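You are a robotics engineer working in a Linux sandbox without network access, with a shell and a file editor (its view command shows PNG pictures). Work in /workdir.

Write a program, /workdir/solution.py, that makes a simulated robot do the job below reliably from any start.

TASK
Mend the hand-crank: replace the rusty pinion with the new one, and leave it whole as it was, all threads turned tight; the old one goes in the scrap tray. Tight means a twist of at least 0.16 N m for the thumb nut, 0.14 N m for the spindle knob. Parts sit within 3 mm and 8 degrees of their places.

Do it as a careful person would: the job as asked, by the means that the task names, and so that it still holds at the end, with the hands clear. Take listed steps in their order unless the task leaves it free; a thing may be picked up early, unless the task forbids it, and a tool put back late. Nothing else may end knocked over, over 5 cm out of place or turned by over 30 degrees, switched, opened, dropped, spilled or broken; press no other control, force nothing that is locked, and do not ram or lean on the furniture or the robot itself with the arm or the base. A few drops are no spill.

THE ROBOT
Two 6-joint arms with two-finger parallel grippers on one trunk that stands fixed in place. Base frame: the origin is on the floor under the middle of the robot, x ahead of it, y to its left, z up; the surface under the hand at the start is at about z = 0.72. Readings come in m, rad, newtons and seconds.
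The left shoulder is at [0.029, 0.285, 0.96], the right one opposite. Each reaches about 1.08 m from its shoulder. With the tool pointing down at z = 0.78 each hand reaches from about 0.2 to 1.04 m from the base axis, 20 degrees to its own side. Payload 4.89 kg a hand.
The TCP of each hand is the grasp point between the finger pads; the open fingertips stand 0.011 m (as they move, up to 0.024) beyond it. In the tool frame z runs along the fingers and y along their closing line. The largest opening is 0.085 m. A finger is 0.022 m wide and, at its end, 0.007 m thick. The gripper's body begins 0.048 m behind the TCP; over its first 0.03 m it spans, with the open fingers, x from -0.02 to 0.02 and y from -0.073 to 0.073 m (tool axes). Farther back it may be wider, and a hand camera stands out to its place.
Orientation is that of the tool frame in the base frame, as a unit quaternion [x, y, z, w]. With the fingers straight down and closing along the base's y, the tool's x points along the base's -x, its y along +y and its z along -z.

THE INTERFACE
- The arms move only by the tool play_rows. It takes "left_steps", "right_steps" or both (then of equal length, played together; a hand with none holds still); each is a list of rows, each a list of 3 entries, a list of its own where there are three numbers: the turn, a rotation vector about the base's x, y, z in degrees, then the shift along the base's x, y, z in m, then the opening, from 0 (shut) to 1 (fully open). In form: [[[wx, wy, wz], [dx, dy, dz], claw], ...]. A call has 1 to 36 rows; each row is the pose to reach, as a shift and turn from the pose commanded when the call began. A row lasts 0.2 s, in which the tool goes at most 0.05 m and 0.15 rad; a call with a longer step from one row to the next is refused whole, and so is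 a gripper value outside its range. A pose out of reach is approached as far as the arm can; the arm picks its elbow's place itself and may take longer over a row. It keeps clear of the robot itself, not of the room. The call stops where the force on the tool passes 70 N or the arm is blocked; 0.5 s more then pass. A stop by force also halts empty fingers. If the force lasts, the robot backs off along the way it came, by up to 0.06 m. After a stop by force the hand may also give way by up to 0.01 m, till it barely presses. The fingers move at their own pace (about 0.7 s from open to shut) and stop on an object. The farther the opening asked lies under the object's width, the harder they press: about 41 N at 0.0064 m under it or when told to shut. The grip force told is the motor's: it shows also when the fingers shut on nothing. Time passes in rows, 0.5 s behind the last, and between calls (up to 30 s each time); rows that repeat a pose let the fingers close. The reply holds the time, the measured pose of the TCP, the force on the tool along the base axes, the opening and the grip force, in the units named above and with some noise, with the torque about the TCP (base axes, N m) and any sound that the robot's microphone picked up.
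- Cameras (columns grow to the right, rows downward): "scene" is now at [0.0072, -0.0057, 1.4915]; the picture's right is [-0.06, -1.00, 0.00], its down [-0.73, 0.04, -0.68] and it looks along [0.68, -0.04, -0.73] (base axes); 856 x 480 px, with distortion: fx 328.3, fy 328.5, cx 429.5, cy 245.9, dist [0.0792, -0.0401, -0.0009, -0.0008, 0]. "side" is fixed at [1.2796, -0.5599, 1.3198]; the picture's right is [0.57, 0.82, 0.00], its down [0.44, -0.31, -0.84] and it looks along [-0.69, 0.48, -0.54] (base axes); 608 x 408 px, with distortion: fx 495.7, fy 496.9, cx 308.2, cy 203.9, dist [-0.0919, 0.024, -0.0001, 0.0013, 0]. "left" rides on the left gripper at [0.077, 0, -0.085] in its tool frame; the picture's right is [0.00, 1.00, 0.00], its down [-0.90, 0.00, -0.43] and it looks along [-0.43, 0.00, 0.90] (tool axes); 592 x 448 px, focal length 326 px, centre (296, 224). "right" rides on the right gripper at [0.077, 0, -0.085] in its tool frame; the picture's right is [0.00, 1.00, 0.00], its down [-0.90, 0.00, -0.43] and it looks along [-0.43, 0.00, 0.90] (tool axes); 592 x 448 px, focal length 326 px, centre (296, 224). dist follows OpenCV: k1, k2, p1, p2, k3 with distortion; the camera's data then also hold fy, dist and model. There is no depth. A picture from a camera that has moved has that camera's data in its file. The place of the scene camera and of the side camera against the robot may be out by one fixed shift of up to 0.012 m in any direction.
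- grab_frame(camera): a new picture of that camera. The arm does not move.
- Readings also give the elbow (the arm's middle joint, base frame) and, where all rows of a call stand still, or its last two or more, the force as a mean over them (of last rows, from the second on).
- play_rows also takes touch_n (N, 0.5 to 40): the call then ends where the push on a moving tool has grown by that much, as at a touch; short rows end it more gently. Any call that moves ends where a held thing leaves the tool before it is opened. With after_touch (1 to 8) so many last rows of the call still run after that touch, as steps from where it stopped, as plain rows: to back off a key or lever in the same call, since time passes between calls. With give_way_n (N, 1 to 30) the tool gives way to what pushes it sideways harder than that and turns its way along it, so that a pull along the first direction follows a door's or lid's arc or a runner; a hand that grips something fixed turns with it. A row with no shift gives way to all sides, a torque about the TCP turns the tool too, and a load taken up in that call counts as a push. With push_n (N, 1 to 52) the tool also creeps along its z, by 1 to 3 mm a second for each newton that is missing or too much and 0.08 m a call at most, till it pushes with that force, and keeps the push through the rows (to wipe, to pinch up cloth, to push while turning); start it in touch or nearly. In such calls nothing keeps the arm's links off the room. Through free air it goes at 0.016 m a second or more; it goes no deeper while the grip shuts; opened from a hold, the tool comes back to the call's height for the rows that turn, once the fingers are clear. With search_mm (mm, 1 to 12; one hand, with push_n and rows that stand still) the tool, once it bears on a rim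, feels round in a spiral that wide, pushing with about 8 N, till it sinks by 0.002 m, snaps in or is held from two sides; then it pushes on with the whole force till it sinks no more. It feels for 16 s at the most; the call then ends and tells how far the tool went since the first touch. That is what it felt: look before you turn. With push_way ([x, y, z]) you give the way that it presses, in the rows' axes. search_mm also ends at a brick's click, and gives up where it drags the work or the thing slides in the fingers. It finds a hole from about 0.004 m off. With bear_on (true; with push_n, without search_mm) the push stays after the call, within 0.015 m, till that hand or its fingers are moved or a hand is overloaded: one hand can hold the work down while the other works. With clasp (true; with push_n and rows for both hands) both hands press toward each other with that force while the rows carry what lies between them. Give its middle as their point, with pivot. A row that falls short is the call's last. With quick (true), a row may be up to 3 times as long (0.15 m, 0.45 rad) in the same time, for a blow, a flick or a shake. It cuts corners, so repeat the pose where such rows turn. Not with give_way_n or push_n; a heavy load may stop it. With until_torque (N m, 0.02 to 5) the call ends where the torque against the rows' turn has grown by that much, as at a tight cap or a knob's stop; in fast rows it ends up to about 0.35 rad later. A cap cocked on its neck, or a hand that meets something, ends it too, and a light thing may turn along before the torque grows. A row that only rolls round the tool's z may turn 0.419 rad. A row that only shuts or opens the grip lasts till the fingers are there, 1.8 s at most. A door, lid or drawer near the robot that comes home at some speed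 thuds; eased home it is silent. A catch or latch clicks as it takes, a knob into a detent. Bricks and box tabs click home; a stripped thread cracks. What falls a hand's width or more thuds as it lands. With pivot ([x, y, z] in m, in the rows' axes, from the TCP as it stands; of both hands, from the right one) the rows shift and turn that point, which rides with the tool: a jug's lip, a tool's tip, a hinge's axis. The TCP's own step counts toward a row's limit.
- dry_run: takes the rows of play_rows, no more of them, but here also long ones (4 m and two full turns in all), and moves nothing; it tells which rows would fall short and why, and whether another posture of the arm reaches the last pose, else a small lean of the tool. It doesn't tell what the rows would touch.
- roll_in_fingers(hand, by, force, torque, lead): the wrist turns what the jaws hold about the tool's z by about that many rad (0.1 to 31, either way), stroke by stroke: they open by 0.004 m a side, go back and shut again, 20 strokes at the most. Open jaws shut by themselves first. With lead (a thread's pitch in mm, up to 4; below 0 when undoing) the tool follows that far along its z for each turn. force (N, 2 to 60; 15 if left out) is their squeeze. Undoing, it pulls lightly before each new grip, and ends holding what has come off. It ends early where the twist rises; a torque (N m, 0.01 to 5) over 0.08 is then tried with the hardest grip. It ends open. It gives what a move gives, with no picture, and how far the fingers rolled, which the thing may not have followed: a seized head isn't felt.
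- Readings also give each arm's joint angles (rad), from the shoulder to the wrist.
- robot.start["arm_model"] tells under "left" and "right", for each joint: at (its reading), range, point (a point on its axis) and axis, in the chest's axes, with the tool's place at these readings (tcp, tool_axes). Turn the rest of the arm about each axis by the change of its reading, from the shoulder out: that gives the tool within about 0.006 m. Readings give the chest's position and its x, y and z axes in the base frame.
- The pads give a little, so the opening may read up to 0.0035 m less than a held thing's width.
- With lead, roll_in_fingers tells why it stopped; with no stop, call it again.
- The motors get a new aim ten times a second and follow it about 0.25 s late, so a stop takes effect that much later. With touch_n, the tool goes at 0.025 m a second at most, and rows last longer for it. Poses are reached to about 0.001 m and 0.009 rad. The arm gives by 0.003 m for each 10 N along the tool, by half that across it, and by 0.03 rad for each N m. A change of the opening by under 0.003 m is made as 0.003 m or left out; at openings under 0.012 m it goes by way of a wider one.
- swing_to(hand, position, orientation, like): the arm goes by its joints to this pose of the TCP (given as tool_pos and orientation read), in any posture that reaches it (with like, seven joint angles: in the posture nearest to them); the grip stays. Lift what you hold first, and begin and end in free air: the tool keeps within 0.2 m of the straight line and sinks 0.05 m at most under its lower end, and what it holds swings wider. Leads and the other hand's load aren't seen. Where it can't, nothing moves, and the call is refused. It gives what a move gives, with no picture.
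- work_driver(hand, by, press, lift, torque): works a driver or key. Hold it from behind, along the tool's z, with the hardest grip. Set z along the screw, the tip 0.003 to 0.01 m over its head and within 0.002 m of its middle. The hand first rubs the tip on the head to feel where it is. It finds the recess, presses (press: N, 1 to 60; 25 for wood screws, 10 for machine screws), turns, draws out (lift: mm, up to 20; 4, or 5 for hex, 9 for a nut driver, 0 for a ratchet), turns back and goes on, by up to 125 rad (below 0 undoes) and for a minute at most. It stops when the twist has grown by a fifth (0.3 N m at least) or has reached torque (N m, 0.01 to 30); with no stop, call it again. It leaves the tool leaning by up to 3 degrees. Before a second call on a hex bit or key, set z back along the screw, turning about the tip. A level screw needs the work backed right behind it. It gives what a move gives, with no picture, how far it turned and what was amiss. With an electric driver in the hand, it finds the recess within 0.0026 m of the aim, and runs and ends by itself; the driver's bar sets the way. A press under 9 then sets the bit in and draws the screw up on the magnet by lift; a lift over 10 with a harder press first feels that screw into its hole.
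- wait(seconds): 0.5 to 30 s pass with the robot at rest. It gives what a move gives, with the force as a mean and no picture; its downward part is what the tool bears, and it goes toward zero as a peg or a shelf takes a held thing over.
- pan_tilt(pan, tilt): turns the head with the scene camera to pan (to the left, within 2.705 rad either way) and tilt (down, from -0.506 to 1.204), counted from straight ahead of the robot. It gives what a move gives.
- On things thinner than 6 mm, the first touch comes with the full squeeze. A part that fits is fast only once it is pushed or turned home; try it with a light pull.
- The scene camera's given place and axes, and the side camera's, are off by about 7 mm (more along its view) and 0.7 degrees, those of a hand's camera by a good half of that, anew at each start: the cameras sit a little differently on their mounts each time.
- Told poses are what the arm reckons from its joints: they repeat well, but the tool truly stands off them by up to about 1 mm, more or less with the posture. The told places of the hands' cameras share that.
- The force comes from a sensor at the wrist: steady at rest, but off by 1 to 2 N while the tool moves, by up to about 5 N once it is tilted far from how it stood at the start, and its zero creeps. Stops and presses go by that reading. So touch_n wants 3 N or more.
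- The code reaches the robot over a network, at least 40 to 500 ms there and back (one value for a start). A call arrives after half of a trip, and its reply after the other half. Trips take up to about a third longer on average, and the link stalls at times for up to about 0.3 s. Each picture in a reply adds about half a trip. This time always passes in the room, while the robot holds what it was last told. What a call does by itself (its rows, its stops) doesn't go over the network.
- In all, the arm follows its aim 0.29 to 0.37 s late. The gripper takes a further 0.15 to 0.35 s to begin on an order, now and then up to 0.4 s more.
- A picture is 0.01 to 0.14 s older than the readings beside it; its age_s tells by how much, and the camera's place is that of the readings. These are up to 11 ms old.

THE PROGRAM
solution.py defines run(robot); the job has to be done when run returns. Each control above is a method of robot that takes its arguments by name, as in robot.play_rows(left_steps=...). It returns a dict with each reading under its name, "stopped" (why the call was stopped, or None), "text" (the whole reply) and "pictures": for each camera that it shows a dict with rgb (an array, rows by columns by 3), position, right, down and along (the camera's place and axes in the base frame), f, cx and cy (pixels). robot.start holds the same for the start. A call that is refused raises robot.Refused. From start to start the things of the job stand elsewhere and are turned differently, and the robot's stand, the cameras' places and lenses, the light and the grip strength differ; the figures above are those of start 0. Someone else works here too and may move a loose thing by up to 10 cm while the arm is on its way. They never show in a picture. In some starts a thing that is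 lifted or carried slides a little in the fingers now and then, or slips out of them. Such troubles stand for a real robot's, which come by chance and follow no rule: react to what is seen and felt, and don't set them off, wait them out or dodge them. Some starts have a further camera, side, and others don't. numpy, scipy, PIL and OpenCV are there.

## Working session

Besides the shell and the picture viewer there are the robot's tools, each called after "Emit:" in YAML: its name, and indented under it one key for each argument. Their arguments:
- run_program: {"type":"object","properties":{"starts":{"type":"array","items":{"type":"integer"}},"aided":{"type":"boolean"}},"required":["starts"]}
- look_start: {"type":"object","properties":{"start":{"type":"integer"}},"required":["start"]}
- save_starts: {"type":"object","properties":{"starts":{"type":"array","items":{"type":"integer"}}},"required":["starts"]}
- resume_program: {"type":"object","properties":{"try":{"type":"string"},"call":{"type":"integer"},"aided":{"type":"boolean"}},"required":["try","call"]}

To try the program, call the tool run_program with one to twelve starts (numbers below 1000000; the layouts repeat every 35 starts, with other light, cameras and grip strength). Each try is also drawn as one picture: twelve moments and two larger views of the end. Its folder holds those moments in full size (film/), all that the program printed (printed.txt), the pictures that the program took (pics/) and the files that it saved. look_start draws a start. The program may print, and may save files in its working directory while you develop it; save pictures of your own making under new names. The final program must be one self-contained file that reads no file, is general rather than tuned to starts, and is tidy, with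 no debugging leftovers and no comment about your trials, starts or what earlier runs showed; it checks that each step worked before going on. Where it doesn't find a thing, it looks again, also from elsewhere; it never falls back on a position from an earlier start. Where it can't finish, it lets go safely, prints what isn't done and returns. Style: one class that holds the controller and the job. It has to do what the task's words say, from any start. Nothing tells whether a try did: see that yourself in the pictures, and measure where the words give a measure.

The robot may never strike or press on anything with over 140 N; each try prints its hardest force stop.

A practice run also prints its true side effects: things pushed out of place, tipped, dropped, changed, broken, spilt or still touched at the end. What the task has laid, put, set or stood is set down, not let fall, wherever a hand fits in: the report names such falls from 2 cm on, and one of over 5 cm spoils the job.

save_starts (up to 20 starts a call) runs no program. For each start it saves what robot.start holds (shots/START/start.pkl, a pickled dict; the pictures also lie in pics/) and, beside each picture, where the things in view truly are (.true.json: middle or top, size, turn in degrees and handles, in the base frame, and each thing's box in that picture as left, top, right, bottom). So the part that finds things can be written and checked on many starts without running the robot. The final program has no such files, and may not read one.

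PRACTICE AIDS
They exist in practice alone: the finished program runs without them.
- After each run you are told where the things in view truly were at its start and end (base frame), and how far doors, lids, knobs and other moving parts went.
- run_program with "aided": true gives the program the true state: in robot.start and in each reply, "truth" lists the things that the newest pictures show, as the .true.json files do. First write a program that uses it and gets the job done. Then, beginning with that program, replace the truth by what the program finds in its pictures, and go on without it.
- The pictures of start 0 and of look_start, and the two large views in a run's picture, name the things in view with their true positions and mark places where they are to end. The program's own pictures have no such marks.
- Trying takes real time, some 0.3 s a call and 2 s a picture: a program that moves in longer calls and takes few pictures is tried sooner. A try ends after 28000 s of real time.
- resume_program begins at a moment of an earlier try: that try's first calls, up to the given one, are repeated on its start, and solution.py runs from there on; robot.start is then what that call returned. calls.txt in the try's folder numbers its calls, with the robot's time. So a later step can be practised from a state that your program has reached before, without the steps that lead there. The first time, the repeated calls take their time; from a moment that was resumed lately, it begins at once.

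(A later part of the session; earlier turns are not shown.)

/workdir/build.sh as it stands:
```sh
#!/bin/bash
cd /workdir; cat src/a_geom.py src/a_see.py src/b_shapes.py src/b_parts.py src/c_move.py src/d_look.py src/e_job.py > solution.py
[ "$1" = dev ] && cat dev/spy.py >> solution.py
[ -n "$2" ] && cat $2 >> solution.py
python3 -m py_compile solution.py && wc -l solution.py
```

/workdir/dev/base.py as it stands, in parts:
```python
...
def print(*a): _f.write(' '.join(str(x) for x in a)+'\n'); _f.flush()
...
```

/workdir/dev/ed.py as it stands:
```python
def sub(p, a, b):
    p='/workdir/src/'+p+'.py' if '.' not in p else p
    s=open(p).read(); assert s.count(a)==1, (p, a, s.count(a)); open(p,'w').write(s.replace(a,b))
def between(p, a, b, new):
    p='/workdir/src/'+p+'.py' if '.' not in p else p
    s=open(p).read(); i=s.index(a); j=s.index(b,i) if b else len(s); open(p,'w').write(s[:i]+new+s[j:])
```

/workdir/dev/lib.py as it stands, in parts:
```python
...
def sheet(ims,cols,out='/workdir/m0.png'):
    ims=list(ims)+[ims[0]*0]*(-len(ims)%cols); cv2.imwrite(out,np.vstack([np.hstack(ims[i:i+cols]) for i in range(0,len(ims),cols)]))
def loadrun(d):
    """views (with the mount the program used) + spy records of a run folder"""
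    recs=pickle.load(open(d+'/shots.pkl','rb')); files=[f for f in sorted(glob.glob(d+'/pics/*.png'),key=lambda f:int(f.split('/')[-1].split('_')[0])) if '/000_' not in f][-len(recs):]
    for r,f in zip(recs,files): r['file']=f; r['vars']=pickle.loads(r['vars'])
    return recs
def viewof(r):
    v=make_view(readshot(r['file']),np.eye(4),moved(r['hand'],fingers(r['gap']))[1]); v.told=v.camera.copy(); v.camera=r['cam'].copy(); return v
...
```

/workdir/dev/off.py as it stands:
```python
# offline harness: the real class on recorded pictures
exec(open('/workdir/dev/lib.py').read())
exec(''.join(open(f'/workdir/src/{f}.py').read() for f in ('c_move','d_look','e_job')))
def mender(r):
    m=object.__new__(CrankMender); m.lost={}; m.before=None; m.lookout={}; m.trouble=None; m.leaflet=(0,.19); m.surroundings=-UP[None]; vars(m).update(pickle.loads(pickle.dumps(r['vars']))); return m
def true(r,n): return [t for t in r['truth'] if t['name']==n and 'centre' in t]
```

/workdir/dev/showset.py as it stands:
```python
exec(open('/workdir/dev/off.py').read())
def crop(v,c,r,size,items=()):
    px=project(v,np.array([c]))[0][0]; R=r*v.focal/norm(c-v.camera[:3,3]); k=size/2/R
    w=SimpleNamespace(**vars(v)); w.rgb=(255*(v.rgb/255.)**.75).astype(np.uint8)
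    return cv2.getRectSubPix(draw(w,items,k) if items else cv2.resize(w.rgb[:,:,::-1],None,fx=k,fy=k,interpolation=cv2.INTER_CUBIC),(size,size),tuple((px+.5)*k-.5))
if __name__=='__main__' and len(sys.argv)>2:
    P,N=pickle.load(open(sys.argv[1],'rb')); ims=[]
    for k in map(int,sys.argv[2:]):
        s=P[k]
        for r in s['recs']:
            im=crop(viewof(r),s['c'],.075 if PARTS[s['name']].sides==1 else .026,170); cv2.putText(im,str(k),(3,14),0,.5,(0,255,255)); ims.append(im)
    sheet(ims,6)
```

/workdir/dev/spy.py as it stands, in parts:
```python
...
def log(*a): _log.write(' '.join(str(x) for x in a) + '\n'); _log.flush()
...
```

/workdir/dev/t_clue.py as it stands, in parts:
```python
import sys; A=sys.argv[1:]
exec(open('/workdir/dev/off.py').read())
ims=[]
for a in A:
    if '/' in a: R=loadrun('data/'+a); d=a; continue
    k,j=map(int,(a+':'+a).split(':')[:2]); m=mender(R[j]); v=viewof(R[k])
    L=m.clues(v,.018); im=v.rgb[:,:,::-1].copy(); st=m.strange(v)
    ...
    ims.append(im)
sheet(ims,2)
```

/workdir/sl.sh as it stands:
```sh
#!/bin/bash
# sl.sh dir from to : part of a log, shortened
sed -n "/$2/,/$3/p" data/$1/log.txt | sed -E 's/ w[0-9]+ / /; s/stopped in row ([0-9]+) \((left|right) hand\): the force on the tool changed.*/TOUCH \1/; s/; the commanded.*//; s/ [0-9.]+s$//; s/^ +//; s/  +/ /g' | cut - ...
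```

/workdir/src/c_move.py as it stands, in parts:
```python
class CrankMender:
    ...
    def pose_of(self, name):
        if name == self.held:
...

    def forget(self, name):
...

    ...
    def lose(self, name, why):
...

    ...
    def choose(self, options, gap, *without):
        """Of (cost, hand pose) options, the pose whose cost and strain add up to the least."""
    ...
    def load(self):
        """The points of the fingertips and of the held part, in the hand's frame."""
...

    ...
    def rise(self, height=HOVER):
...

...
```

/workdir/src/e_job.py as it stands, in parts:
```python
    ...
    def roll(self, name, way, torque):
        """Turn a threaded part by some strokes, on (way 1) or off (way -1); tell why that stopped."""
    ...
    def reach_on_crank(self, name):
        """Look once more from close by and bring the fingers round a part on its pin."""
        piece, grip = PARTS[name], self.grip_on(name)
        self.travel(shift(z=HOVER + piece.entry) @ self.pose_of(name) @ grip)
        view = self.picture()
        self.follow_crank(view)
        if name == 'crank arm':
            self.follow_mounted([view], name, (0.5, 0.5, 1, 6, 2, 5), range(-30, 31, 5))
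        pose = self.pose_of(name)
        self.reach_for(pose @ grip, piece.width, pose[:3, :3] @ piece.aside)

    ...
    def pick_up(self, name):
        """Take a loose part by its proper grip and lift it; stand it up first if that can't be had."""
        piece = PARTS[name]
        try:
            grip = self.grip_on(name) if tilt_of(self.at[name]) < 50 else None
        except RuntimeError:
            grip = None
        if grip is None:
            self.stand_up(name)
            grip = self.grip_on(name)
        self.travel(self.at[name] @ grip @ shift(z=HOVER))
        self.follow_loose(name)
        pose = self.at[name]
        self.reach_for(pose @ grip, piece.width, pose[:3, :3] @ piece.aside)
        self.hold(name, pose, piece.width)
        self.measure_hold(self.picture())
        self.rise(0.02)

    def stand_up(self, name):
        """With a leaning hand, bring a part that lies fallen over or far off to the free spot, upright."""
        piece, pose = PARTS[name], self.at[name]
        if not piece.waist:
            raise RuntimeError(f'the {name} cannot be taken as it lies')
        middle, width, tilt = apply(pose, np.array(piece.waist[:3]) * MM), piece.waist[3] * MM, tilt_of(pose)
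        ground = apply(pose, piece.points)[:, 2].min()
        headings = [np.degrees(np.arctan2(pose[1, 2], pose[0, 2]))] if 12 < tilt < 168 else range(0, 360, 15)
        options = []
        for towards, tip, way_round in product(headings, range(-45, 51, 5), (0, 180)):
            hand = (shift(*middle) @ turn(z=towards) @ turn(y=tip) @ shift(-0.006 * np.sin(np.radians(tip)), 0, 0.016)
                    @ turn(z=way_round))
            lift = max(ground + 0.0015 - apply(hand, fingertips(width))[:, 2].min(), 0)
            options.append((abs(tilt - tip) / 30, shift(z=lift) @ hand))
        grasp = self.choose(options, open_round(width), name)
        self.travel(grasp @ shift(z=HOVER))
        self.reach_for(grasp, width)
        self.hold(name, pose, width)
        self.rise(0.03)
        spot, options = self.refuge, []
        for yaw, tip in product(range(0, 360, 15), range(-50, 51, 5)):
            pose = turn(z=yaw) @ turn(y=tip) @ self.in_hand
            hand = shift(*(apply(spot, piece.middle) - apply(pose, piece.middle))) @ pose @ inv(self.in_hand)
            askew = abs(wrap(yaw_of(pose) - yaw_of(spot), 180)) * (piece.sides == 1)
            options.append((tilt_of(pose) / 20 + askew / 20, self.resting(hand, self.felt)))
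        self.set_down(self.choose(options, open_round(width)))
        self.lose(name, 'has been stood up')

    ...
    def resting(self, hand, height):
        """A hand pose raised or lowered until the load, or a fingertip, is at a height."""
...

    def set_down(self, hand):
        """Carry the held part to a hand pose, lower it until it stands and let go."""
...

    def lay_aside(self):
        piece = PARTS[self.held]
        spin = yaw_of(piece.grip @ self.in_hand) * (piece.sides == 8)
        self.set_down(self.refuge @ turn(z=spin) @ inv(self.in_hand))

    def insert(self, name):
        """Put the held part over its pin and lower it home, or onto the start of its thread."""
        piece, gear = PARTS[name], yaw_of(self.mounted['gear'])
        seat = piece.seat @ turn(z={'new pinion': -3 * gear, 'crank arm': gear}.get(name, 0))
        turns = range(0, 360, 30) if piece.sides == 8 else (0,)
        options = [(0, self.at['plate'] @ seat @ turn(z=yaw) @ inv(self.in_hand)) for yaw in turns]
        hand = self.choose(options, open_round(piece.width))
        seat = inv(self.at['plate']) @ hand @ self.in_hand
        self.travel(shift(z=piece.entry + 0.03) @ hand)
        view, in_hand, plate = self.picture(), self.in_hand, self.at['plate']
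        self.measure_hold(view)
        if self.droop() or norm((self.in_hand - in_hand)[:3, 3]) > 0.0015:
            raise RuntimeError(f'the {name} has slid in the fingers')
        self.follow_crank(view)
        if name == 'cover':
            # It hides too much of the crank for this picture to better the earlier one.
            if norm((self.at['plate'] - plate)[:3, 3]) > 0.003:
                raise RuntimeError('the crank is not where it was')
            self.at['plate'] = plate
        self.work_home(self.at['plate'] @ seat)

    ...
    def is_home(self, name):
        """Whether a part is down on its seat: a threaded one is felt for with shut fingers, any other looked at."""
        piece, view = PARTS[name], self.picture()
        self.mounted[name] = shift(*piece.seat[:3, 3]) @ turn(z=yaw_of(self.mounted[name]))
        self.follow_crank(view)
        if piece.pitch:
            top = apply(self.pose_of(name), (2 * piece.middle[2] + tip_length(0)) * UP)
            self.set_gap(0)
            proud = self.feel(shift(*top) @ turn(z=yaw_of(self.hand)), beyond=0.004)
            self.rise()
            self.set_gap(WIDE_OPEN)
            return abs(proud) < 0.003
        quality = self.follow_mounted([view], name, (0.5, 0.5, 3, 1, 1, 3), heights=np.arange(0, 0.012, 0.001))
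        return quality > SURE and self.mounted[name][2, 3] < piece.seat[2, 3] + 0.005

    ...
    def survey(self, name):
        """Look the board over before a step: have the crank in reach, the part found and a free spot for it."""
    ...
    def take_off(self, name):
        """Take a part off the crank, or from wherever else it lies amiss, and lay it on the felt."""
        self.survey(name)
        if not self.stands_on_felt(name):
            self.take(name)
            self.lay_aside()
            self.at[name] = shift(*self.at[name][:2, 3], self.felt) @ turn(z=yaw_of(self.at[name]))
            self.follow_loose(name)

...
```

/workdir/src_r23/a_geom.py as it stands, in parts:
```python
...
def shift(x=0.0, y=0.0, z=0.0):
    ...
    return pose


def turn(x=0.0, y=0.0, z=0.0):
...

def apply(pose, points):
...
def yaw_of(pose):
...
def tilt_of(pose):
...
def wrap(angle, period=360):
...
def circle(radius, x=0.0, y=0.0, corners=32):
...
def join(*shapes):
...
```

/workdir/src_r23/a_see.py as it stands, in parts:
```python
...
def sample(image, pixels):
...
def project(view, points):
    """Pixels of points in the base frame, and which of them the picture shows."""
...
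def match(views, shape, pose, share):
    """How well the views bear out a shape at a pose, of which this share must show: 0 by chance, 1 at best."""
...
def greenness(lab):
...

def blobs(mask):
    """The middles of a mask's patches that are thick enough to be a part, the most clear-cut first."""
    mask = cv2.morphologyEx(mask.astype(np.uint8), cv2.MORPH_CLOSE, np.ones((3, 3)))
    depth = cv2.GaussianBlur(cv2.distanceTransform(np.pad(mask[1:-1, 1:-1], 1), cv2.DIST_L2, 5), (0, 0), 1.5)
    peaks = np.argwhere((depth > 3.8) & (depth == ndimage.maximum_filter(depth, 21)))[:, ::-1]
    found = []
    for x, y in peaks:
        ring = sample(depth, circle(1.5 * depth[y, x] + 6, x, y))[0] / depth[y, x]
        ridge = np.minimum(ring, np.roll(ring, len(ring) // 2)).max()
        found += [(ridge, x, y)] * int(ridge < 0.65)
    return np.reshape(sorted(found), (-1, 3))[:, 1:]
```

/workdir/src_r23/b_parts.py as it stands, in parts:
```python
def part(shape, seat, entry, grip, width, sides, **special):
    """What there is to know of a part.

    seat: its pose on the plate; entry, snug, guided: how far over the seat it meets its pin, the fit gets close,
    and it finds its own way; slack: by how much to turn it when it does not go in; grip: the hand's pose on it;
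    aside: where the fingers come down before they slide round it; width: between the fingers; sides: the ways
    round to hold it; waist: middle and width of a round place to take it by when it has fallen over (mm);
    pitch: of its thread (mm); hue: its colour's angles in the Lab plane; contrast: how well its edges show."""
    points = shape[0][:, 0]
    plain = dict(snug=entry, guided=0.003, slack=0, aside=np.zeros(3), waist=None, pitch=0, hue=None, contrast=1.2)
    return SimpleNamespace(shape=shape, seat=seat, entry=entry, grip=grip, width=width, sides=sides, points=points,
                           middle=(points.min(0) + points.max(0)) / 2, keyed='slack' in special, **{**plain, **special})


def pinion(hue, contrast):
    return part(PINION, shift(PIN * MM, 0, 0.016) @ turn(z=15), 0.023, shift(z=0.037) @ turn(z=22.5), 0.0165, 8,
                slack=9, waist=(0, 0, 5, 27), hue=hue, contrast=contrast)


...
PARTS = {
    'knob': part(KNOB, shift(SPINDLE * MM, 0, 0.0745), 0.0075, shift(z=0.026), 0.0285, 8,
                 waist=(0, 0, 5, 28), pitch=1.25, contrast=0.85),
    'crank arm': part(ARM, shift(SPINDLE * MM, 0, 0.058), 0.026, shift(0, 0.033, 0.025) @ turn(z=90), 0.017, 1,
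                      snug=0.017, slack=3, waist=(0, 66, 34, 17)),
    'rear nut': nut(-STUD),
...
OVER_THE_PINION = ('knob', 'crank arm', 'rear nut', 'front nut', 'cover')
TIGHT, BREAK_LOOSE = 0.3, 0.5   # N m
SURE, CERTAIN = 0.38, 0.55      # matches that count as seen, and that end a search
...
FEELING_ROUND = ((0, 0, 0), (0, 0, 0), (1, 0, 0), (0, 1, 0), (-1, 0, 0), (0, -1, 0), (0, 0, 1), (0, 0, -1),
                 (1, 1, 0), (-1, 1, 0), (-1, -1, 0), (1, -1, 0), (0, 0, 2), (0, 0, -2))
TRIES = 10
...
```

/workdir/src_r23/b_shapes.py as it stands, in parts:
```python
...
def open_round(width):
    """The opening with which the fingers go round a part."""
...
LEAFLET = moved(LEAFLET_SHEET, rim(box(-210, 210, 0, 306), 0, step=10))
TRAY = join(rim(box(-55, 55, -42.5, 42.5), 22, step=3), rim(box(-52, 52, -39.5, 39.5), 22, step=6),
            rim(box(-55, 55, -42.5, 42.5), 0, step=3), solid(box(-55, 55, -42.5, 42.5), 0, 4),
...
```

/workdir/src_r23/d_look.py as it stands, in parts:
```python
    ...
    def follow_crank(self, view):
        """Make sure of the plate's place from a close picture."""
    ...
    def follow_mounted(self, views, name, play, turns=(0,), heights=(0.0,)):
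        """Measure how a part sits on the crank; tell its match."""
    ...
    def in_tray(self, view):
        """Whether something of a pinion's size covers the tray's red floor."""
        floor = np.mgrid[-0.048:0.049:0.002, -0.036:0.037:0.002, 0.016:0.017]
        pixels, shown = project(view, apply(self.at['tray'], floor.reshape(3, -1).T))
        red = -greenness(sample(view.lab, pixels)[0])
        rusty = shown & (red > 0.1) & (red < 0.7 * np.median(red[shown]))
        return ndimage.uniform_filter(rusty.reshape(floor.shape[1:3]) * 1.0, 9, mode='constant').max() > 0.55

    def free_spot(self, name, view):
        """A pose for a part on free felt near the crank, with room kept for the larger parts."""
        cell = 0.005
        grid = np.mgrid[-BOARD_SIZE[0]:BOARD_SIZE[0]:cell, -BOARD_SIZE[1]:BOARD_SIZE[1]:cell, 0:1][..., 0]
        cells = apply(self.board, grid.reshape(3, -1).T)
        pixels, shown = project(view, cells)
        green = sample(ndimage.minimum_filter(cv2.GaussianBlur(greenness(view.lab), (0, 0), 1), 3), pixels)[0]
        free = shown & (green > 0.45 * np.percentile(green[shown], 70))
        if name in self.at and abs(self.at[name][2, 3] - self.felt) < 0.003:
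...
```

View /workdir/m0.png

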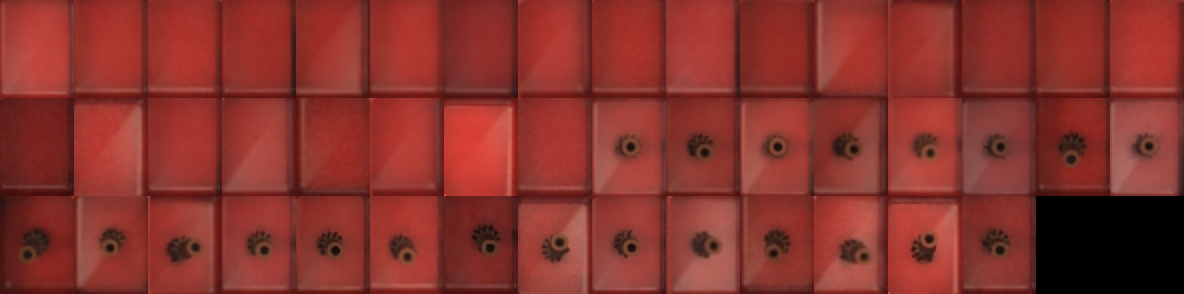

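```bash
cd /workdir && cat > /tmp/t.py <<'E'
exec(open('/workdir/dev/off.py').read())
out=pickle.load(open('/tmp/tray.pkl','rb')); S={0:[],1:[]}
for d,k,ins,tray,r in out:
    view=viewof(r)
    floor = np.mgrid[-0.048:0.049:0.002, -0.036:0.037:0.002, 0.016:0.017]
    pixels, shown = project(view, apply(tray, floor.reshape(3, -1).T))
    lab=sample(view.lab, pixels)[0]; red=-greenness(lab); a=lab[:,1]
    f=lambda m: ndimage.uniform_filter((shown&m).reshape(floor.shape[1:3]) * 1.0, 9, mode='constant').max()
    S[int(ins)].append([f((red>.1)&(red<.7*np.median(red[shown]))), f((a>2)&(a<.7*np.median(a[shown]))), f((a>2)&(a<.6*np.median(a[shown]))), f((a>0)&(a<.65*np.median(a[shown])))])
print(np.sort(S[0],0)[-4:].round(2)); print(np.sort(S[1],0)[:4].round(2))
E
python3 /tmp/t.py; ./sl.sh r23/51 "STEP put_on new" "STEP put_on cover" 130 | grep -v -E "^t[0-9]+ (rise|travel|set_gap|settle)" | head -90
```

```text
[[0.25 0.4  0.26 0.32]
 [0.28 0.46 0.28 0.33]
 [0.46 0.49 0.28 0.35]
 [0.53 0.49 0.32 0.36]]
[[0.52 0.96 0.69 0.94]
 [0.7  0.98 0.84 0.94]
 [0.8  0.99 0.86 0.96]
 [0.84 0.99 0.88 0.96]]
STEP put_on new pinion
PIC 37 overview 
locate spot plate (816.4 103.8 726.3 y-76.2 t0.0) q=0.67 d 
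PIC 38 look_round 
locate follow_crank (816.5 104.6 726.3 y-76.3 t0.0) q=0.72 d (-0.8 0.2 0.0 y-0.1 t0.0)
locate follow_mounted gear (813.4 117.4 742.3 y-76.1 t0.0) q=0.62 d (-0.3 -0.0 0.0 y0.3 t0.0)
PIC 39 follow_loose 
locate follow_loose PINION (700.1 131.9 726.4 y15.0 t0.3) q=0.67 d (-0.4 -0.2 0.0 y0.0 t0.0)
t928 reach_for<pick_up (700.4 132.2 792.3 y-7.6 t0.3) F[-0.1, 0.1, -0.4] g28.3/0 
t931 feel<reach_for (700.0 132.3 763.5 y-7.6 t0.3) F[-0.2, -0.1, -0.3] g28.3/0 
PIC 40 pick_up new pinion[-0.1 0.1 0.1] dy-0 tilt0
locate measure_hold (700.7 132.3 726.4 y-6.9 t0.3) q=0.58 d (0.5 0.5 -0.0 y0.7 t0.0)
PIC 41 insert new pinion[-0.1 0.4 0.9] dy-1 tilt0
locate measure_hold (824.4 69.6 795.6 y-86.1 t0.3) q=0.59 d (0.0 0.3 -0.0 y-0.8 t0.0)
locate follow_crank (816.6 104.6 726.3 y-76.4 t0.0) q=0.68 d (-0.2 0.1 0.0 y-0.0 t0.0)
t948 feel<work_home (824.8 71.4 807.2 y-84.8 t0.3) F[-0.2, 0.0, -0.5] g16.4/40 
t955 feel<work_home (825.5 71.2 783.2 y-84.8 t0.3) F[0.0, -0.1, 0.5] g16.4/40 TOUCH 24
t956 feel<work_home (825.3 71.2 786.0 y-84.8 t0.3) F[-0.4, -0.2, -0.8] g16.4/40 
t958 feel<work_home (824.7 70.9 783.2 y-84.8 t0.3) F[0.0, 0.0, 0.3] g16.4/40 TOUCH 8
t963 feel<work_home (824.7 71.0 783.1 y-84.8 t0.2) F[0.1, 0.3, -0.1] g16.4/40 TOUCH 6
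t964 feel<work_home (824.8 71.2 786.0 y-84.8 t0.3) F[0.1, -0.2, -1.6] g16.4/40 
t966 feel<work_home (825.1 71.1 783.0 y-84.8 t0.3) F[-0.2, -0.2, -0.2] g16.4/40 TOUCH 7
t971 feel<work_home (824.9 70.5 783.0 y-84.8 t0.3) F[-0.5, 0.3, 0.0] g16.4/40 TOUCH 6
t972 feel<work_home (825.0 70.4 786.1 y-84.8 t0.3) F[0.1, 0.0, -1.2] g16.4/40 
t974 feel<work_home (825.3 70.5 783.1 y-84.8 t0.3) F[-0.6, -0.1, 0.5] g16.4/40 TOUCH 7
t979 feel<work_home (825.3 71.5 783.2 y-84.8 t0.3) F[-0.7, -0.3, 0.5] g16.4/39 TOUCH 6
t980 feel<work_home (825.1 71.2 786.0 y-84.8 t0.3) F[0.0, 0.3, -0.9] g16.4/40 
t982 feel<work_home (824.9 71.2 783.0 y-84.8 t0.3) F[0.1, -1.0, -0.3] g16.4/40 TOUCH 7
t987 feel<work_home (824.4 71.3 784.7 y-84.9 t0.8) F[4.1, -3.7, -2.4] g16.4/40 TOUCH 5
t988 feel<work_home (824.5 71.4 787.6 y-84.9 t0.6) F[5.3, -4.8, -2.8] g16.4/39 
t990 feel<work_home (824.7 71.3 783.1 y-85.1 t0.3) F[3.2, -2.9, -1.4] g16.4/40 TOUCH 9
t991 feel<work_home (824.6 71.5 785.4 y-85.1 t0.4) F[7.0, -6.3, -3.7] g16.4/40 
t993 feel<work_home (824.7 71.5 783.2 y-85.1 t0.3) F[0.3, -1.2, -0.4] g16.4/40 TOUCH 7
t998 feel<work_home (824.2 70.8 783.3 y-85.1 t0.5) F[4.1, -0.5, -0.6] g16.4/39 TOUCH 7
t999 feel<work_home (824.2 71.1 785.3 y-85.1 t0.5) F[3.9, 0.3, -2.2] g16.4/40 
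t1001 feel<work_home (824.2 71.3 783.1 y-85.1 t0.5) F[4.5, -0.3, -0.2] g16.4/40 TOUCH 7
t1006 feel<work_home (823.8 71.0 783.0 y-75.7 t0.4) F[3.8, -0.4, 0.4] g16.4/39 TOUCH 6
t1007 feel<work_home (824.2 71.1 784.7 y-75.7 t0.3) F[4.9, -0.7, -2.6] g16.4/40 
t1009 feel<work_home (824.0 71.0 782.9 y-75.7 t0.3) F[3.6, -0.4, -0.3] g16.4/40 TOUCH 6
t1015 feel<work_home (824.2 70.9 783.1 y-94.0 t0.4) F[-0.1, 0.0, 0.3] g16.4/40 TOUCH 6
t1016 feel<work_home (824.2 70.8 785.8 y-94.0 t0.4) F[-0.3, -0.1, -0.8] g16.4/39 
t1017 feel<work_home (824.0 70.8 783.0 y-93.9 t0.5) F[-0.4, -0.4, 0.5] g16.4/39 TOUCH 7
t1022 feel<work_home (824.6 70.9 783.0 y-85.1 t0.5) F[-0.8, -0.2, 0.0] g16.4/40 TOUCH 6
t1023 feel<work_home (824.6 71.2 786.0 y-85.1 t0.5) F[-0.3, -0.2, -1.1] g16.4/40 
t1025 feel<work_home (824.9 71.0 783.0 y-85.1 t0.4) F[-1.1, -0.1, 0.0] g16.4/40 TOUCH 6
t1030 feel<work_home (824.4 71.8 783.7 y-85.1 t0.3) F[0.1, -2.8, -1.5] g16.4/40 TOUCH 5
t1031 feel<work_home (824.5 71.8 785.3 y-85.2 t0.6) F[-0.3, -5.7, -3.0] g16.4/39 
t1033 feel<work_home (824.4 72.0 783.1 y-84.9 t0.7) F[1.0, -3.6, -0.7] g16.4/40 TOUCH 7
t1037 feel<work_home (823.9 71.9 785.5 y-84.7 t0.8) F[0.6, -3.6, -1.7] g16.4/40 TOUCH 4
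t1038 feel<work_home (823.7 72.0 787.4 y-84.7 t0.6) F[4.8, -6.5, -3.4] g16.4/40 
t1041 feel<work_home (823.8 72.0 783.2 y-84.7 t0.4) F[4.1, -4.9, -2.4] g16.4/40 TOUCH 9
t1042 feel<work_home (823.9 72.1 785.8 y-84.7 t0.4) F[4.7, -6.8, -3.6] g16.4/40 
t1044 feel<work_home (823.6 72.2 783.1 y-84.8 t0.7) F[4.0, -3.7, -2.2] g16.4/40 TOUCH 7
t1049 feel<work_home (823.6 71.8 783.0 y-84.8 t0.3) F[2.8, -1.2, -0.7] g16.4/39 TOUCH 6
t1050 feel<work_home (823.5 72.0 785.2 y-84.8 t0.3) F[6.8, -1.9, -3.3] g16.4/40 
t1052 feel<work_home (823.7 71.5 783.0 y-84.7 t0.5) F[0.3, -0.4, 0.2] g16.4/40 TOUCH 7
t1057 feel<work_home (823.9 71.2 783.1 y-66.6 t0.2) F[-0.1, 2.6, 0.3] g16.4/40 TOUCH 6
t1058 feel<work_home (823.8 71.5 785.0 y-66.6 t0.2) F[0.4, 2.7, -2.3] g16.4/40 
t1060 feel<work_home (823.6 71.3 782.8 y-67.0 t0.1) F[0.1, 3.4, 0.8] g16.4/39 TOUCH 7
t1066 feel<work_home (824.2 71.3 782.9 y-103.2 t0.0) F[-1.2, 2.9, 0.3] g16.4/40 TOUCH 6
t1067 feel<work_home (824.3 71.0 784.3 y-103.2 t0.4) F[-1.7, 2.8, -1.9] g16.4/40 
t1068 feel<work_home (824.3 71.3 783.0 y-102.8 t0.2) F[-0.8, 3.4, 0.5] g16.4/40 TOUCH 5
TROUBLE the new pinion does not go home
t1082 feel<set_down (695.2 141.0 767.0 y27.7 t0.2) F[0.1, 0.0, 0.1] g16.4/40 TOUCH 16
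t1083 feel<set_down (695.0 141.1 770.1 y27.7 t0.2) F[0.1, -0.2, -0.7] g16.4/40 
t1084 feel<set_down (695.1 141.0 767.1 y27.7 t0.3) F[0.3, -0.1, 0.4] g16.4/39 TOUCH 6
t1088 release<set_down (694.7 141.1 812.2 y27.7 t0.4) F[-0.3, 0.0, -0.4] g28.3/0 
PIC 42 overview new pinion[-0.5 -0.6 -3.5] dy-0 tilt0; gear[-0.5 0.2 0.7] dy5 tilt0
locate spot plate (815.8 104.5 726.3 y-76.6 t0.0) q=0.52 d 
PIC 43 overview new pinion[-0.5 -0.6 -3.5] dy-0 tilt0; gear[0.3 0.5 0.7] dy5 tilt0
locate spot plate (815.9 104.5 726.3 y-76.6 t0.0) q=0.52 d 
PIC 44 follow_loose new pinion[-0.5 -0.6 -3.5] dy-0 tilt0; gear[0.2 0.5 0.7] dy5 tilt0
locate follow_loose PINION (693.6 141.6 730.0 y50.0 t0.3) q=0.66 d (-1.3 1.5 0.0 y-0.1 t0.0)
t1103 reach_for<pick_up (693.6 141.2 796.8 y-17.5 t0.5) F[-0.1, 0.1, -0.2] g28.1/0 
t1106 feel<reach_for (693.9 140.8 766.8 y-17.4 t0.5) F[-0.5, 0.3, -0.2] g28.1/0 
PIC 45 pick_up gear[0.2 0.5 0.7] dy5 tilt0; new pinion[ 1.5 -0.6 -2.5] dy0 tilt0
locate measure_hold (693.3 142.8 730.0 y-15.2 t0.0) q=0.54 d (-0.7 1.0 0.0 y2.3 t0.0)
t1121 feel<set_down (683.2 291.2 766.9 y-2.3 t0.5) F[0.1, -0.3, 0.7] g16.4/40 TOUCH 15
t1122 feel<set_down (683.1 290.9 769.8 y-2.3 t0.5) F[0.0, 0.1, -0.8] g16.4/40 
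t1124 feel<set_down (683.0 291.0 766.8 y-2.3 t0.5) F[0.6, -0.4, -0.3] g16.4/39 TOUCH 7
t1127 release<set_down (682.7 291.3 811.7 y-2.3 t0.5) F[-0.4, -0.1, -1.1] g28.3/0 
PIC 46 follow_loose new pinion[ 2.3 -0. 0.2] dy-2 tilt0; gear[0.2 0.5 0.7] dy5 tilt0
locate follow_loose PINION (684.2 290.7 726.3 y65.0 t0.0) q=0.67 d (0.6 -2.4 0.0 y-2.4 t0.0)
PIC 47 overview gear[0.2 0.5 0.7] dy5 tilt0
locate spot plate (815.7 104.4 726.3 y-76.6 t0.0) q=0.52 d 
PIC 48 look_round gear[0.4 0.6 0.7] dy5 tilt0
locate follow_crank (815.5 105.3 726.3 y-76.5 t0.0) q=0.57 d (-0.9 0.1 0.0 y0.1 t0.0)
locate follow_mounted gear (812.7 118.6 742.3 y-81.6 t0.0) q=0.62 d (-0.3 0.5 0.0 y-5.4 t0.0)
PIC 49 follow_loose gear[ 0.3 -0.6 0.7] dy11 tilt0
locate follow_loose PINION (684.1 291.0 726.3 y65.1 t0.0) q=0.68 d (0.2 0.2 0.0 y0.2 t0.0)
```

```bash
cd /workdir && ./sl.sh r23/51 "STEP put_on rear" "TROUBLE" 140 | head -20;  ./sl.sh r23/51 "STEP put_on crank" "STEP put_on knob" 130 | grep -v -E "^t[0-9]+ (rise|travel|set_gap|settle)" | sed -n '1,12p;38,70p'; ./sl.sh r23/58 "STEP put_on front" "TROUBLE" 170 | grep -E "PIC|loc"
```

```text
STEP put_on rear nut
t1465 travel<overview (729.9 93.7 1056.3 y5.3 t0.2) F[-0.2, -0.3, -0.5] g85.3/0 
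PIC 64 overview gear[-1. -1.2 0.7] dy11 tilt0
locate spot plate (815.2 104.3 726.3 y-76.5 t0.0) q=0.78 d 
t1470 travel<pick_up (699.9 201.9 806.3 y-9.8 t0.2) F[0.3, -0.1, -0.3] g85.3/0 
t1470 travel<pick_up (700.1 202.2 797.1 y-9.6 t0.2) F[-0.2, 0.2, -0.5] g85.3/0 
PIC 65 follow_loose gear[-0.5 0.3 0.7] dy11 tilt0
locate follow_loose NUT (699.6 202.3 726.3 y-54.6 t0.0) q=0.89 d (-0.4 -0.2 0.0 y-0.0 t0.0)
t1473 set_gap<reach_for (700.0 202.3 797.1 y-9.6 t0.2) F[-0.2, 0.1, -0.4] g35.6/0 
t1474 reach_for<pick_up (700.2 202.2 782.5 y-9.6 t0.2) F[-0.6, 0.2, 0.0] g35.6/0 
t1477 feel<reach_for (699.0 202.0 752.1 y-9.6 t0.2) F[-0.6, -0.3, -0.3] g35.6/0 
t1480 settle<reach_for (700.2 202.4 752.0 y-9.6 t0.2) F[-0.5, -0.3, -0.5] g35.6/0 
t1481 set_gap<hold (700.2 202.3 752.1 y-9.6 t0.2) F[-0.4, -0.7, -0.6] g0.0/32 
TROUBLE the rear nut is not between the fingers
STEP put_on crank arm
PIC 75 overview gear[ 0. -0.6 0.7] dy11 tilt0
locate spot plate (815.0 104.2 726.3 y-76.4 t0.0) q=0.80 d 
PIC 76 follow_loose gear[-0.2 0.4 0.7] dy10 tilt0
locate follow_loose ARM (712.0 74.2 726.3 y-174.7 t0.0) q=0.89 d (0.5 0.1 0.0 y-0.0 t0.0)
t1741 reach_for<pick_up (714.6 41.4 781.4 y-84.6 t0.3) F[0.0, 0.0, -0.1] g29.1/0 
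t1744 feel<reach_for (714.4 41.2 751.2 y-84.6 t0.5) F[-0.2, 0.5, 0.8] g29.1/0 
PIC 77 pick_up crank arm[ 0.2 -0.8 0.7] dy-0 tilt0
locate measure_hold (712.1 74.4 726.3 y-84.6 t0.3) q=0.86 d (-0.3 0.1 0.0 y-0.1 t0.0)
PIC 78 insert gear[-0.2 0.4 0.7] dy10 tilt0; crank arm[0.1 0.1 1. ] dy0 tilt0
locate measure_hold (811.9 116.2 839.9 y9.2 t0.7) q=0.68 d (0.0 -0.3 -0.0 y0.3 t0.0)
locate follow_crank (815.0 105.1 726.3 y-76.4 t0.0) q=0.82 d (-0.9 0.2 0.0 y-0.0 t0.0)
PIC 66 overview new pinion[-0. 0.2 -2.2] dy0 tilt0
locate spot plate (785.6 -3.8 726.9 y5.6 t0.0) q=0.76 d 
PIC 67 follow_loose front nut[57.1 81.5 -0.1] dy-0 tilt0; new pinion[-0.1 0.7 -2.2] dy0 tilt0
locate follow_loose NUT (588.0 -157.1 727.1 y-118.2 t0.0) q=0.03 d (3.8 -3.6 0.0 y-0.0 t0.0)
```

```bash
cd /workdir && ./sl.sh r23/51 "STEP put_on crank" "STEP put_on knob" 130 | grep -v -E "^t[0-9]+ (rise|travel|set_gap|settle)" | sed -n '13,40p'; grep -A3 "not between" data/r23/51/log.txt | tail -1 | cut -c1-100;  grep "PIC 66" data/r23/51/log.txt; python3 - <<'E'
exec(open('/workdir/dev/showset.py').read())
ims=[]
for d,ks in (('51',(38,48)),('54',(34,)),):
    R=loadrun('data/r23/'+d)
    for k in ks:
        m=mender(R[k]); ims.append(crop(viewof(R[k]),apply(m.pose_of('gear'),(0,0,.03)),.045,400))
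sheet(ims,3)
E
```

```text
t1760 feel<work_home (844.7 122.3 830.5 y8.8 t0.3) F[-0.4, 0.4, -1.0] g17.2/40 
t1766 feel<work_home (844.6 123.0 812.4 y8.4 t0.4) F[0.7, 0.1, 0.9] g17.2/40 TOUCH 19
t1767 feel<work_home (844.6 123.0 815.1 y8.4 t0.3) F[0.0, 0.5, -1.2] g17.2/40 
t1769 feel<work_home (844.6 123.4 812.1 y8.4 t0.4) F[0.1, -0.2, 0.5] g17.2/40 TOUCH 7
t1772 release<put_on (844.6 123.4 857.2 y8.4 t0.4) F[-0.1, 0.2, -0.8] g28.9/0 
PIC 79 is_home gear[-0.3 -0.5 0.7] dy11 tilt0; crank arm[1.9 0.4 0.1] dy1 tilt7
locate follow_crank (815.1 105.3 726.3 y-76.4 t0.0) q=0.76 d (-0.2 0.2 0.0 y0.1 t0.0)
locate follow_mounted crank arm (811.5 118.4 784.4 y-81.7 t0.7) q=0.52 d (-0.6 -0.5 0.1 y-0.1 t0.7)
STEP put_on knob
  t1486 w3865 set_gap<release (700.2 202.1 797.0 y-9.6 t0.2) F[-0.1, 0.2, -0.6] g85.3/0 
   PIC 66 overview gear[-0.5  0.3  0.7] dy11 tilt0; LOST rear nut [0.672, 0.267, 0.733] tilt0; LOST rear nut [0.832, 0.036, 0.778] tilt0
```

View /workdir/m0.png

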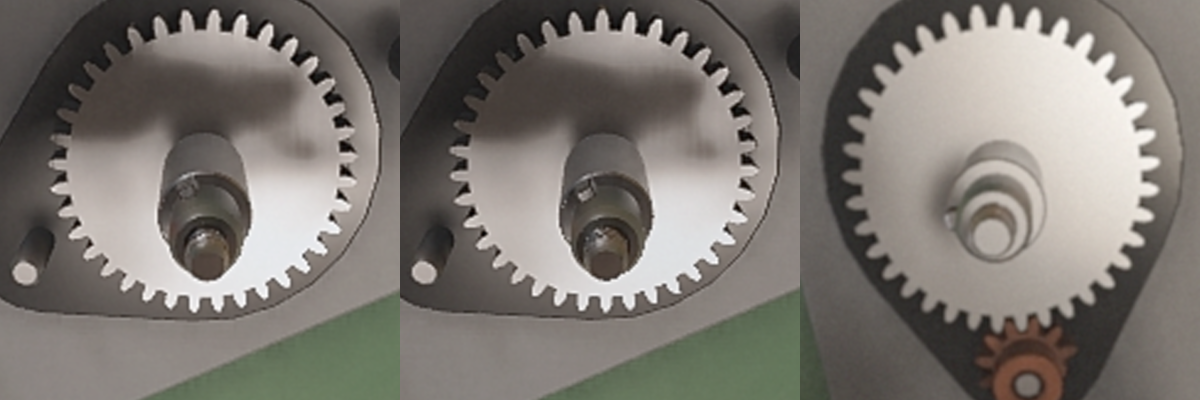

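```bash
cd /workdir && cat > dev/shortstat.py <<'E'
import sys,glob,re,collections,numpy as np
D=collections.defaultdict(list)
H={'new pinion':16+37,'crank arm':58+25,'cover':16+23,'knob':74.5+26,'nut':44.8+26}
for d in sys.argv[1:]:
  for f in sorted(glob.glob('/workdir/data/%s/*/log.txt'%d)):
    step='';felt=0;last=None
    for l in open(f):
        if l.startswith('STEP'): step=' '.join(l.split()[2:]).replace('rear ','').replace('front ','')
        m=re.match(r'\s+locate follow_crank +\(\S+ \S+ (\S+)',l)
        if m: felt=float(m[1])
        m=re.match(r'\s+t\d+ w\d+ (\S+) \(\S+ \S+ (\S+)',l)
        if not m: continue
        if m[1] in('feel<work_home','feel<is_home'): last=(m[1],float(m[2])-felt-(H[step] if 'work' in m[1] else {'knob':74.5+14.7+24,'nut':44.8+11.9+24}[step]))
        elif last and 'settle' not in m[1]: D[(last[0],step)].append(round(last[1],1)); last=None
for k in sorted(D): print(k,' '.join(map(str,sorted(D[k]))))
E
python3 dev/shortstat.py r22 r23; grep -h "follow_mounted crank arm" data/r2[23]/*/log.txt | awk '{print $7,$9,$10}' | tr '\n' ' '; grep -h "follow_mounted gear" data/r2[23]/*/log.txt | awk '{print $14}' | tr '\n' ' '
```

```text
('feel<is_home', 'knob') -0.3 0.3 0.3 0.4 0.4 0.5 0.5 0.5 0.5 0.5 0.5 0.6 0.7 0.7 0.7 0.7 0.8 0.8 0.9 1.0 1.0
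('feel<is_home', 'nut') -1.0 -0.8 -0.3 -0.3 -0.3 -0.2 -0.2 -0.2 -0.2 -0.2 -0.2 -0.2 -0.2 -0.1 -0.1 -0.1 -0.1 -0.1 0.0 0.0 -0.0 0.1 0.1 0.1 0.1 0.1 0.1 0.1 0.1 0.2 0.2 0.2 0.3 0.3 0.3 0.3 0.3 0.4 0.5 0.5 0.6 0.6
('feel<work_home', 'cover') -0.2 -0.2 -0.1 0.0 0.1 0.2 0.4 0.5 0.6 0.7 0.8 0.8 0.8 0.8 0.8 0.9 0.9 1.0 1.0 1.1 2.6 13.6 13.7 13.7 16.0 16.2
('feel<work_home', 'crank arm') -0.6 -0.1 0.0 0.0 0.0 0.0 0.2 0.2 0.2 0.3 0.4 0.5 0.5 0.6 0.6 0.7 0.7 1.0 1.1 1.2 2.8
('feel<work_home', 'knob') 7.3 7.6 7.7 7.8 7.9 7.9 8.0 8.1 8.1 8.1 8.2 8.2 8.2 8.2 8.3 8.3 8.4 8.4 8.4 8.5 8.8
('feel<work_home', 'new pinion') -0.5 -0.5 -0.3 -0.3 -0.2 -0.1 0.0 0.1 0.2 0.3 0.5 0.5 0.5 0.6 0.6 0.7 0.8 0.9 0.9 0.9 1.0 1.1 3.5 3.6 3.7 3.7 3.7 3.7 3.7 3.7 3.8 3.8 3.8 3.8 3.9 3.9
('feel<work_home', 'nut') 5.4 5.4 5.7 5.7 5.7 5.7 5.7 5.8 5.8 5.9 5.9 6.0 6.0 6.0 6.0 6.0 6.0 6.0 6.0 6.1 6.1 6.2 6.2 6.2 6.3 6.3 6.3 6.3 6.3 6.3 6.5 6.5 6.5 6.6 6.6 6.6 6.6 6.8 6.8 6.8 6.9 8.2 9.0
785.4 t6.0) q=0.76 787.1 t2.0) q=0.72 785.5 t5.1) q=0.67 787.4 t1.1) q=0.64 784.6 t5.0) q=0.68 785.2 t6.3) q=0.75 787.2 t2.4) q=0.70 786.2 t6.4) q=0.73 788.1 t1.4) q=0.71 785.2 t6.0) q=0.67 787.3 t1.9) q=0.67 785.9 t1.1) q=0.64 786.3 t1.9) q=0.63 785.3 t2.2) q=0.57 784.9 t5.6) q=0.70 787.8 t1.1) q=0.60 784.7 t5.9) q=0.70 787.3 t2.1) q=0.63 786.0 t1.7) q=0.58 785.9 t3.8) q=0.70 786.2 t1.7) q=0.70 785.4 t4.6) q=0.68 787.2 t1.2) q=0.65 785.6 t6.4) q=0.73 787.3 t1.7) q=0.65 784.3 t5.0) q=0.76 786.3 t1.9) q=0.73 785.1 t4.8) q=0.63 788.3 t1.2) q=0.60 785.2 t1.0) q=0.55 787.0 t1.4) q=0.57 784.6 t4.2) q=0.80 785.9 t1.4) q=0.75 784.4 t4.7) q=0.69 784.4 t0.7) q=0.52 784.5 t5.4) q=0.72 786.3 t0.9) q=0.57 784.0 t2.6) q=0.58 786.1 t1.5) q=0.63 785.5 t3.9) q=0.60 786.8 t1.1) q=0.64 786.3 t3.4) q=0.71 787.7 t2.0) q=0.69 785.4 t5.7) q=0.72 787.4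 t1.6) q=0.71 y-0.2 y0.0 y0.0 y0.5 y-0.1 y0.6 y0.0 y-0.5 y0.0 y-0.3 y0.0 y0.4 y-0.0 y0.3 y0.0 y0.1 y0.1 y0.4 y0.2 y-0.0 y0.0 y1.0 y0.5 y-0.1 y0.7 y0.0 y0.4 y-0.0 y-0.1 y-0.0 y-0.3 y-0.0 y0.3 y-5.4 y0.0 y0.1 y0.0 y-0.3 y0.0 y0.3 y-0.0 y-0.1 y0.0 y0.2 y0.0 
```

```bash
cd /workdir && cat > /tmp/t.py <<'E'
exec(open('/workdir/dev/off.py').read())
for name in ('crank arm','cover','new pinion'):
  out=[]
  for d in sorted(glob.glob('data/r2[23]/*')):
    R=loadrun(d); L=open(d+'/log.txt').read().split('\n')
    for i,l in enumerate(L):
        if 'follow_mounted '+name in l and 'is_home' in L[i-2]:
            r=R[int(L[i-2].split()[1])]; res=[]
            for tip in ((0,-5) if name=='crank arm' else (0,)):
                m=mender(r); v=viewof(r); piece=PARTS[name]
                m.mounted[name] = shift(*piece.seat[:3, 3]) @ turn(z=yaw_of(m.mounted[name]))@turn(x=tip); m.follow_crank(v)
                q=m.follow_mounted([v], name, (0.5, 0.5, 3, 6, 2, 3), heights=np.arange(0, 0.012, 0.001))
                res.append('%.1f/t%.0f/%.2f'%((m.mounted[name][2,3]-piece.seat[2,3])*1e3,tilt_of(m.mounted[name]),q))
            out.append(d.split('/')[-1]+':'+','.join(res))
  print(name,' '.join(out))
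E
python3 /tmp/t.py
```

```text
crank arm 39:1.3/t4/0.74,0.5/t6/0.80 42:2.6/t2/0.64,0.5/t6/0.73 48:2.1/t4/0.71,1.1/t7/0.78 53:2.3/t3/0.73,1.0/t6/0.79 55:1.3/t5/0.71,0.9/t7/0.76 57:0.9/t4/0.67,0.8/t6/0.73 59:2.6/t2/0.61,1.0/t6/0.69 61:2.1/t4/0.66,1.2/t7/0.73 67:1.1/t4/0.71,0.5/t6/0.77 37:2.2/t2/0.65,0.5/t6/0.74 43:1.3/t4/0.66,0.7/t7/0.73 44:1.8/t3/0.74,0.5/t6/0.76 45:2.6/t2/0.60,0.7/t6/0.67 47:2.4/t2/0.58,0.6/t6/0.68 49:1.5/t3/0.76,0.9/t7/0.77 51:0.6/t1/0.52,5.0/t7/0.78 54:1.7/t2/0.58,0.5/t6/0.68 56:1.6/t3/0.64,0.4/t6/0.72 58:2.2/t2/0.63,0.5/t6/0.71 60:2.4/t3/0.69,1.1/t6/0.78 62:2.5/t3/0.71,1.3/t7/0.74
cover 39:0.4/t0/0.87 42:0.3/t0/0.88 48:0.8/t0/0.87 53:0.6/t0/0.87 55:0.4/t0/0.88 57:0.6/t0/0.88 59:0.3/t0/0.87 61:0.4/t0/0.87 67:0.6/t0/0.85 37:0.4/t0/0.87 43:0.3/t0/0.88 44:0.3/t0/0.87 45:0.4/t0/0.86 47:0.4/t0/0.84 49:0.4/t0/0.87 51:0.9/t0/0.88 54:0.6/t0/0.87 56:0.5/t0/0.87 58:0.4/t0/0.86 60:0.4/t0/0.89 62:0.5/t0/0.87
new pinion 39:0.6/t1/0.66 42:0.7/t1/0.59 48:1.5/t1/0.60 53:1.0/t1/0.68 55:2.1/t1/0.58 57:1.2/t1/0.61 59:1.4/t2/0.61 61:1.6/t1/0.62 62:1.9/t1/0.53 67:1.1/t1/0.61 37:0.4/t1/0.58 43:1.8/t1/0.63 44:0.3/t1/0.66 45:1.7/t0/0.67 47:0.7/t2/0.59 49:0.2/t1/0.67 51:0.6/t1/0.62 54:1.2/t1/0.63 56:1.0/t1/0.63 58:1.8/t1/0.64 60:1.3/t1/0.64 62:0.8/t1/0.65
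```

```bash
cd /workdir && cat > /tmp/e.py <<'E'
exec(open('/workdir/dev/ed.py').read())
between('a_see','def blobs(mask):',None,'''def blobs(mask):
    """The middles of a mask's patches that are thick enough to be a part and are no strip, the most clear-cut first."""
    mask = cv2.morphologyEx(mask.astype(np.uint8), cv2.MORPH_CLOSE, np.ones((3, 3)))
    depth = cv2.GaussianBlur(cv2.distanceTransform(np.pad(mask[1:-1, 1:-1], 1), cv2.DIST_L2, 5), (0, 0), 1.5)
    peaks = (depth > 3.8) & (depth == ndimage.maximum_filter(depth, 21))
    found = []
    for y, x in np.argwhere(peaks[18:-18, 18:-18]) + 18:
        ring = sample(depth, circle(1.5 * depth[y, x] + 6, x, y))[0] / depth[y, x]
        ridge = np.minimum(ring, np.roll(ring, len(ring) // 2)).max()
        if ridge < 0.65 and all(np.hypot(x - other[1], y - other[2]) > 10 for other in found):
            found.append((ridge, x, y))
    return np.reshape(sorted(found), (-1, 3))[:, 1:]
''')
between('d_look','        red = -greenness(sample(view.lab, pixels)[0])','    def free_spot','''        red = sample(view.lab, pixels)[0, :, 1]
        rusty = shown & (red > 0) & (red < 0.65 * np.median(red[shown]))
        return ndimage.uniform_filter(rusty.reshape(floor.shape[1:3]) * 1.0, 9, mode='constant').max() > 0.65

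''')
sub('e_job','''        self.survey(name)
        try:
            self.over_tray''','''        self.survey(name)
        if (np.abs(apply(inv(self.at['tray']) @ self.pose_of(name), PARTS[name].middle)) < TRAY_ROOM).all():
            return self.forget(name)
        try:
            self.over_tray''')
sub('b_shapes',"TRAY = join(","TRAY_ROOM = np.array([0.046, 0.034, 0.022])\nTRAY = join(")
sub('b_parts',"slack=9, waist","guided=0.0075, slack=9, waist")
sub('b_parts',"snug=0.017, slack=3,","snug=0.017, slack=4.5,")
sub('b_parts',"guided=0.003, slack=0","guided=0.002, slack=0")
sub('b_parts',"(0, 0, 2), (0, 0, -2))","(0, 0, 2), (0, 0, -2), (0, 0, 0))")
sub('b_parts',"TIGHT, BREAK_LOOSE","ARM_SAG = turn(x=-6)            # how the crank arm hangs on its hub while the knob is off\nTIGHT, BREAK_LOOSE")
sub('e_job','''        quality = self.follow_mounted([view], name, (0.5, 0.5, 3, 1, 1, 3), heights=np.arange(0, 0.012, 0.001))
        return quality > SURE and self.mounted[name][2, 3] < piece.seat[2, 3] + 0.005''','''        if name == 'crank arm':
            self.mounted[name] = self.mounted[name] @ ARM_SAG
        quality = self.follow_mounted([view], name, (0.5, 0.5, 3, 3, 2, 3), heights=np.arange(0, 0.012, 0.001))
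        return quality > SURE and self.mounted[name][2, 3] < piece.seat[2, 3] + 0.0033''')
between('e_job','''        self.rise(0.03)
        spot, options''',"        self.lose(name, 'has been stood up')",'''        self.rise(0.03)
        self.lay_aside()
''')
between('e_job','    def lay_aside(self):','    def insert(','''    def lay_aside(self):
        """Set the held part down on the free spot, upright or as nearly so as the hand can bring it."""
        name, piece, spot = self.held, PARTS[self.held], self.refuge
        spin = yaw_of(piece.grip @ self.in_hand) * (piece.sides == 8)
        options = [(-3, spot @ turn(z=spin) @ inv(self.in_hand))]
        for yaw, tip in product(range(0, 360, 15), range(-50, 51, 5)):
            pose = turn(z=yaw) @ turn(y=tip) @ self.in_hand
            hand = shift(*(apply(spot, piece.middle) - apply(pose, piece.middle))) @ pose @ inv(self.in_hand)
            askew = abs(wrap(yaw_of(pose) - yaw_of(spot), 180)) * (piece.sides == 1)
            options.append((tilt_of(pose) / 20 + askew / 20, hand))
        options = [(cost, self.resting(hand, self.felt)) for cost, hand in options if tilt_of(hand) < 51]
        self.set_down(self.choose(options, open_round(self.held_width)))
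        if tilt_of(self.at[name]) < 5:
            self.at[name] = shift(*self.at[name][:2, 3], self.felt) @ turn(z=yaw_of(self.at[name]))

''')
sub('e_job','''            self.at[name] = shift(*self.at[name][:2, 3], self.felt) @ turn(z=yaw_of(self.at[name]))
            self.follow_loose''','''            self.follow_loose''')
E
python3 /tmp/e.py; ./build.sh dev; python3 dev/t_clue.py r23/47 11:14 26 30 r23/54 36; cat dev/t_geo.py
```

```text
1537 solution.py
# geometric feasibility in every layout, with the true places
exec(open('/workdir/dev/off.py').read())
LF={}
for d in glob.glob('data/r2*/*'):
    for x in pickle.load(open(d+'/shots.pkl','rb'))[:12]:
        for t in true(x,'crank leaflet'): LF[int(d.split('/')[-1])%35]=t
_l=locate
for s in range(35):
    d=pickle.load(open(f'shots/{s}/start.pkl','rb')); T=truth.load(s); locate=_l
    R=SimpleNamespace(start=d,pan_tilt=lambda **k:d,wait=lambda **k:d,grab_frame=lambda **k:d); m=CrankMender(R); m.find_board()
    l=T.get('crank leaflet') or LF[s]; locate=lambda *a:(shift(*l['centre'][:2],.727)@turn(z=l['yaw'])@shift(y=-.0965),1); m.map_surroundings(None,.01)
    p=T['crank back plate']; m.at['plate']=shift(*p['centre'][:2],.727)@turn(z=p['yaw']); m.mounted={n:PARTS[n].seat for n in (*OVER_THE_PINION,'rusty pinion')}; m.mounted['gear']=shift(-.013,0,.016)
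    t=T['scrap tray top']; m.at['tray']=shift(*t['top'][:2],.727)@turn(z=t['yaw'])
    m.side=m.better_arm(); o=[s,m.side[0],round(m.leeway(m.at['plate'])*1000)]
    if m.leeway(m.at['plate'])<.015:
        G=[]; m.travel=m.follow_crank=m.picture=m.reach_for=m.set_gap=m.release=lambda *a:0; m.glide=lambda g,*a,**k:G.append(g-m.hand)
        try: m.draw_near(); m.at['plate']=shift(*G[1][:3,3])@m.at['plate']; o.append('draw%d'%(norm(G[1][:3,3])*1000))
        except RuntimeError as e: o.append(str(e))
    for n in OVER_THE_PINION:
        try: m.grip_on(n)
        except RuntimeError: o.append('NO '+n)
        m.forget(n)
    n='rusty pinion'
    for m.side in sorted(OUTWARD,key=lambda k:k!=m.side):
        try: h=m.over_tray(n,inv(PARTS[n].grip)); o.append('%s t%d sp%d lee%d'%(m.side[0],tilt_of(h)+.5,m.posture(h).spare*1000,m.leeway(m.at['plate'],names=[n])*1000)); break
        except RuntimeError: o.append('X')
    print(*o,end=' | ' if s%3<2 else '\n')
```

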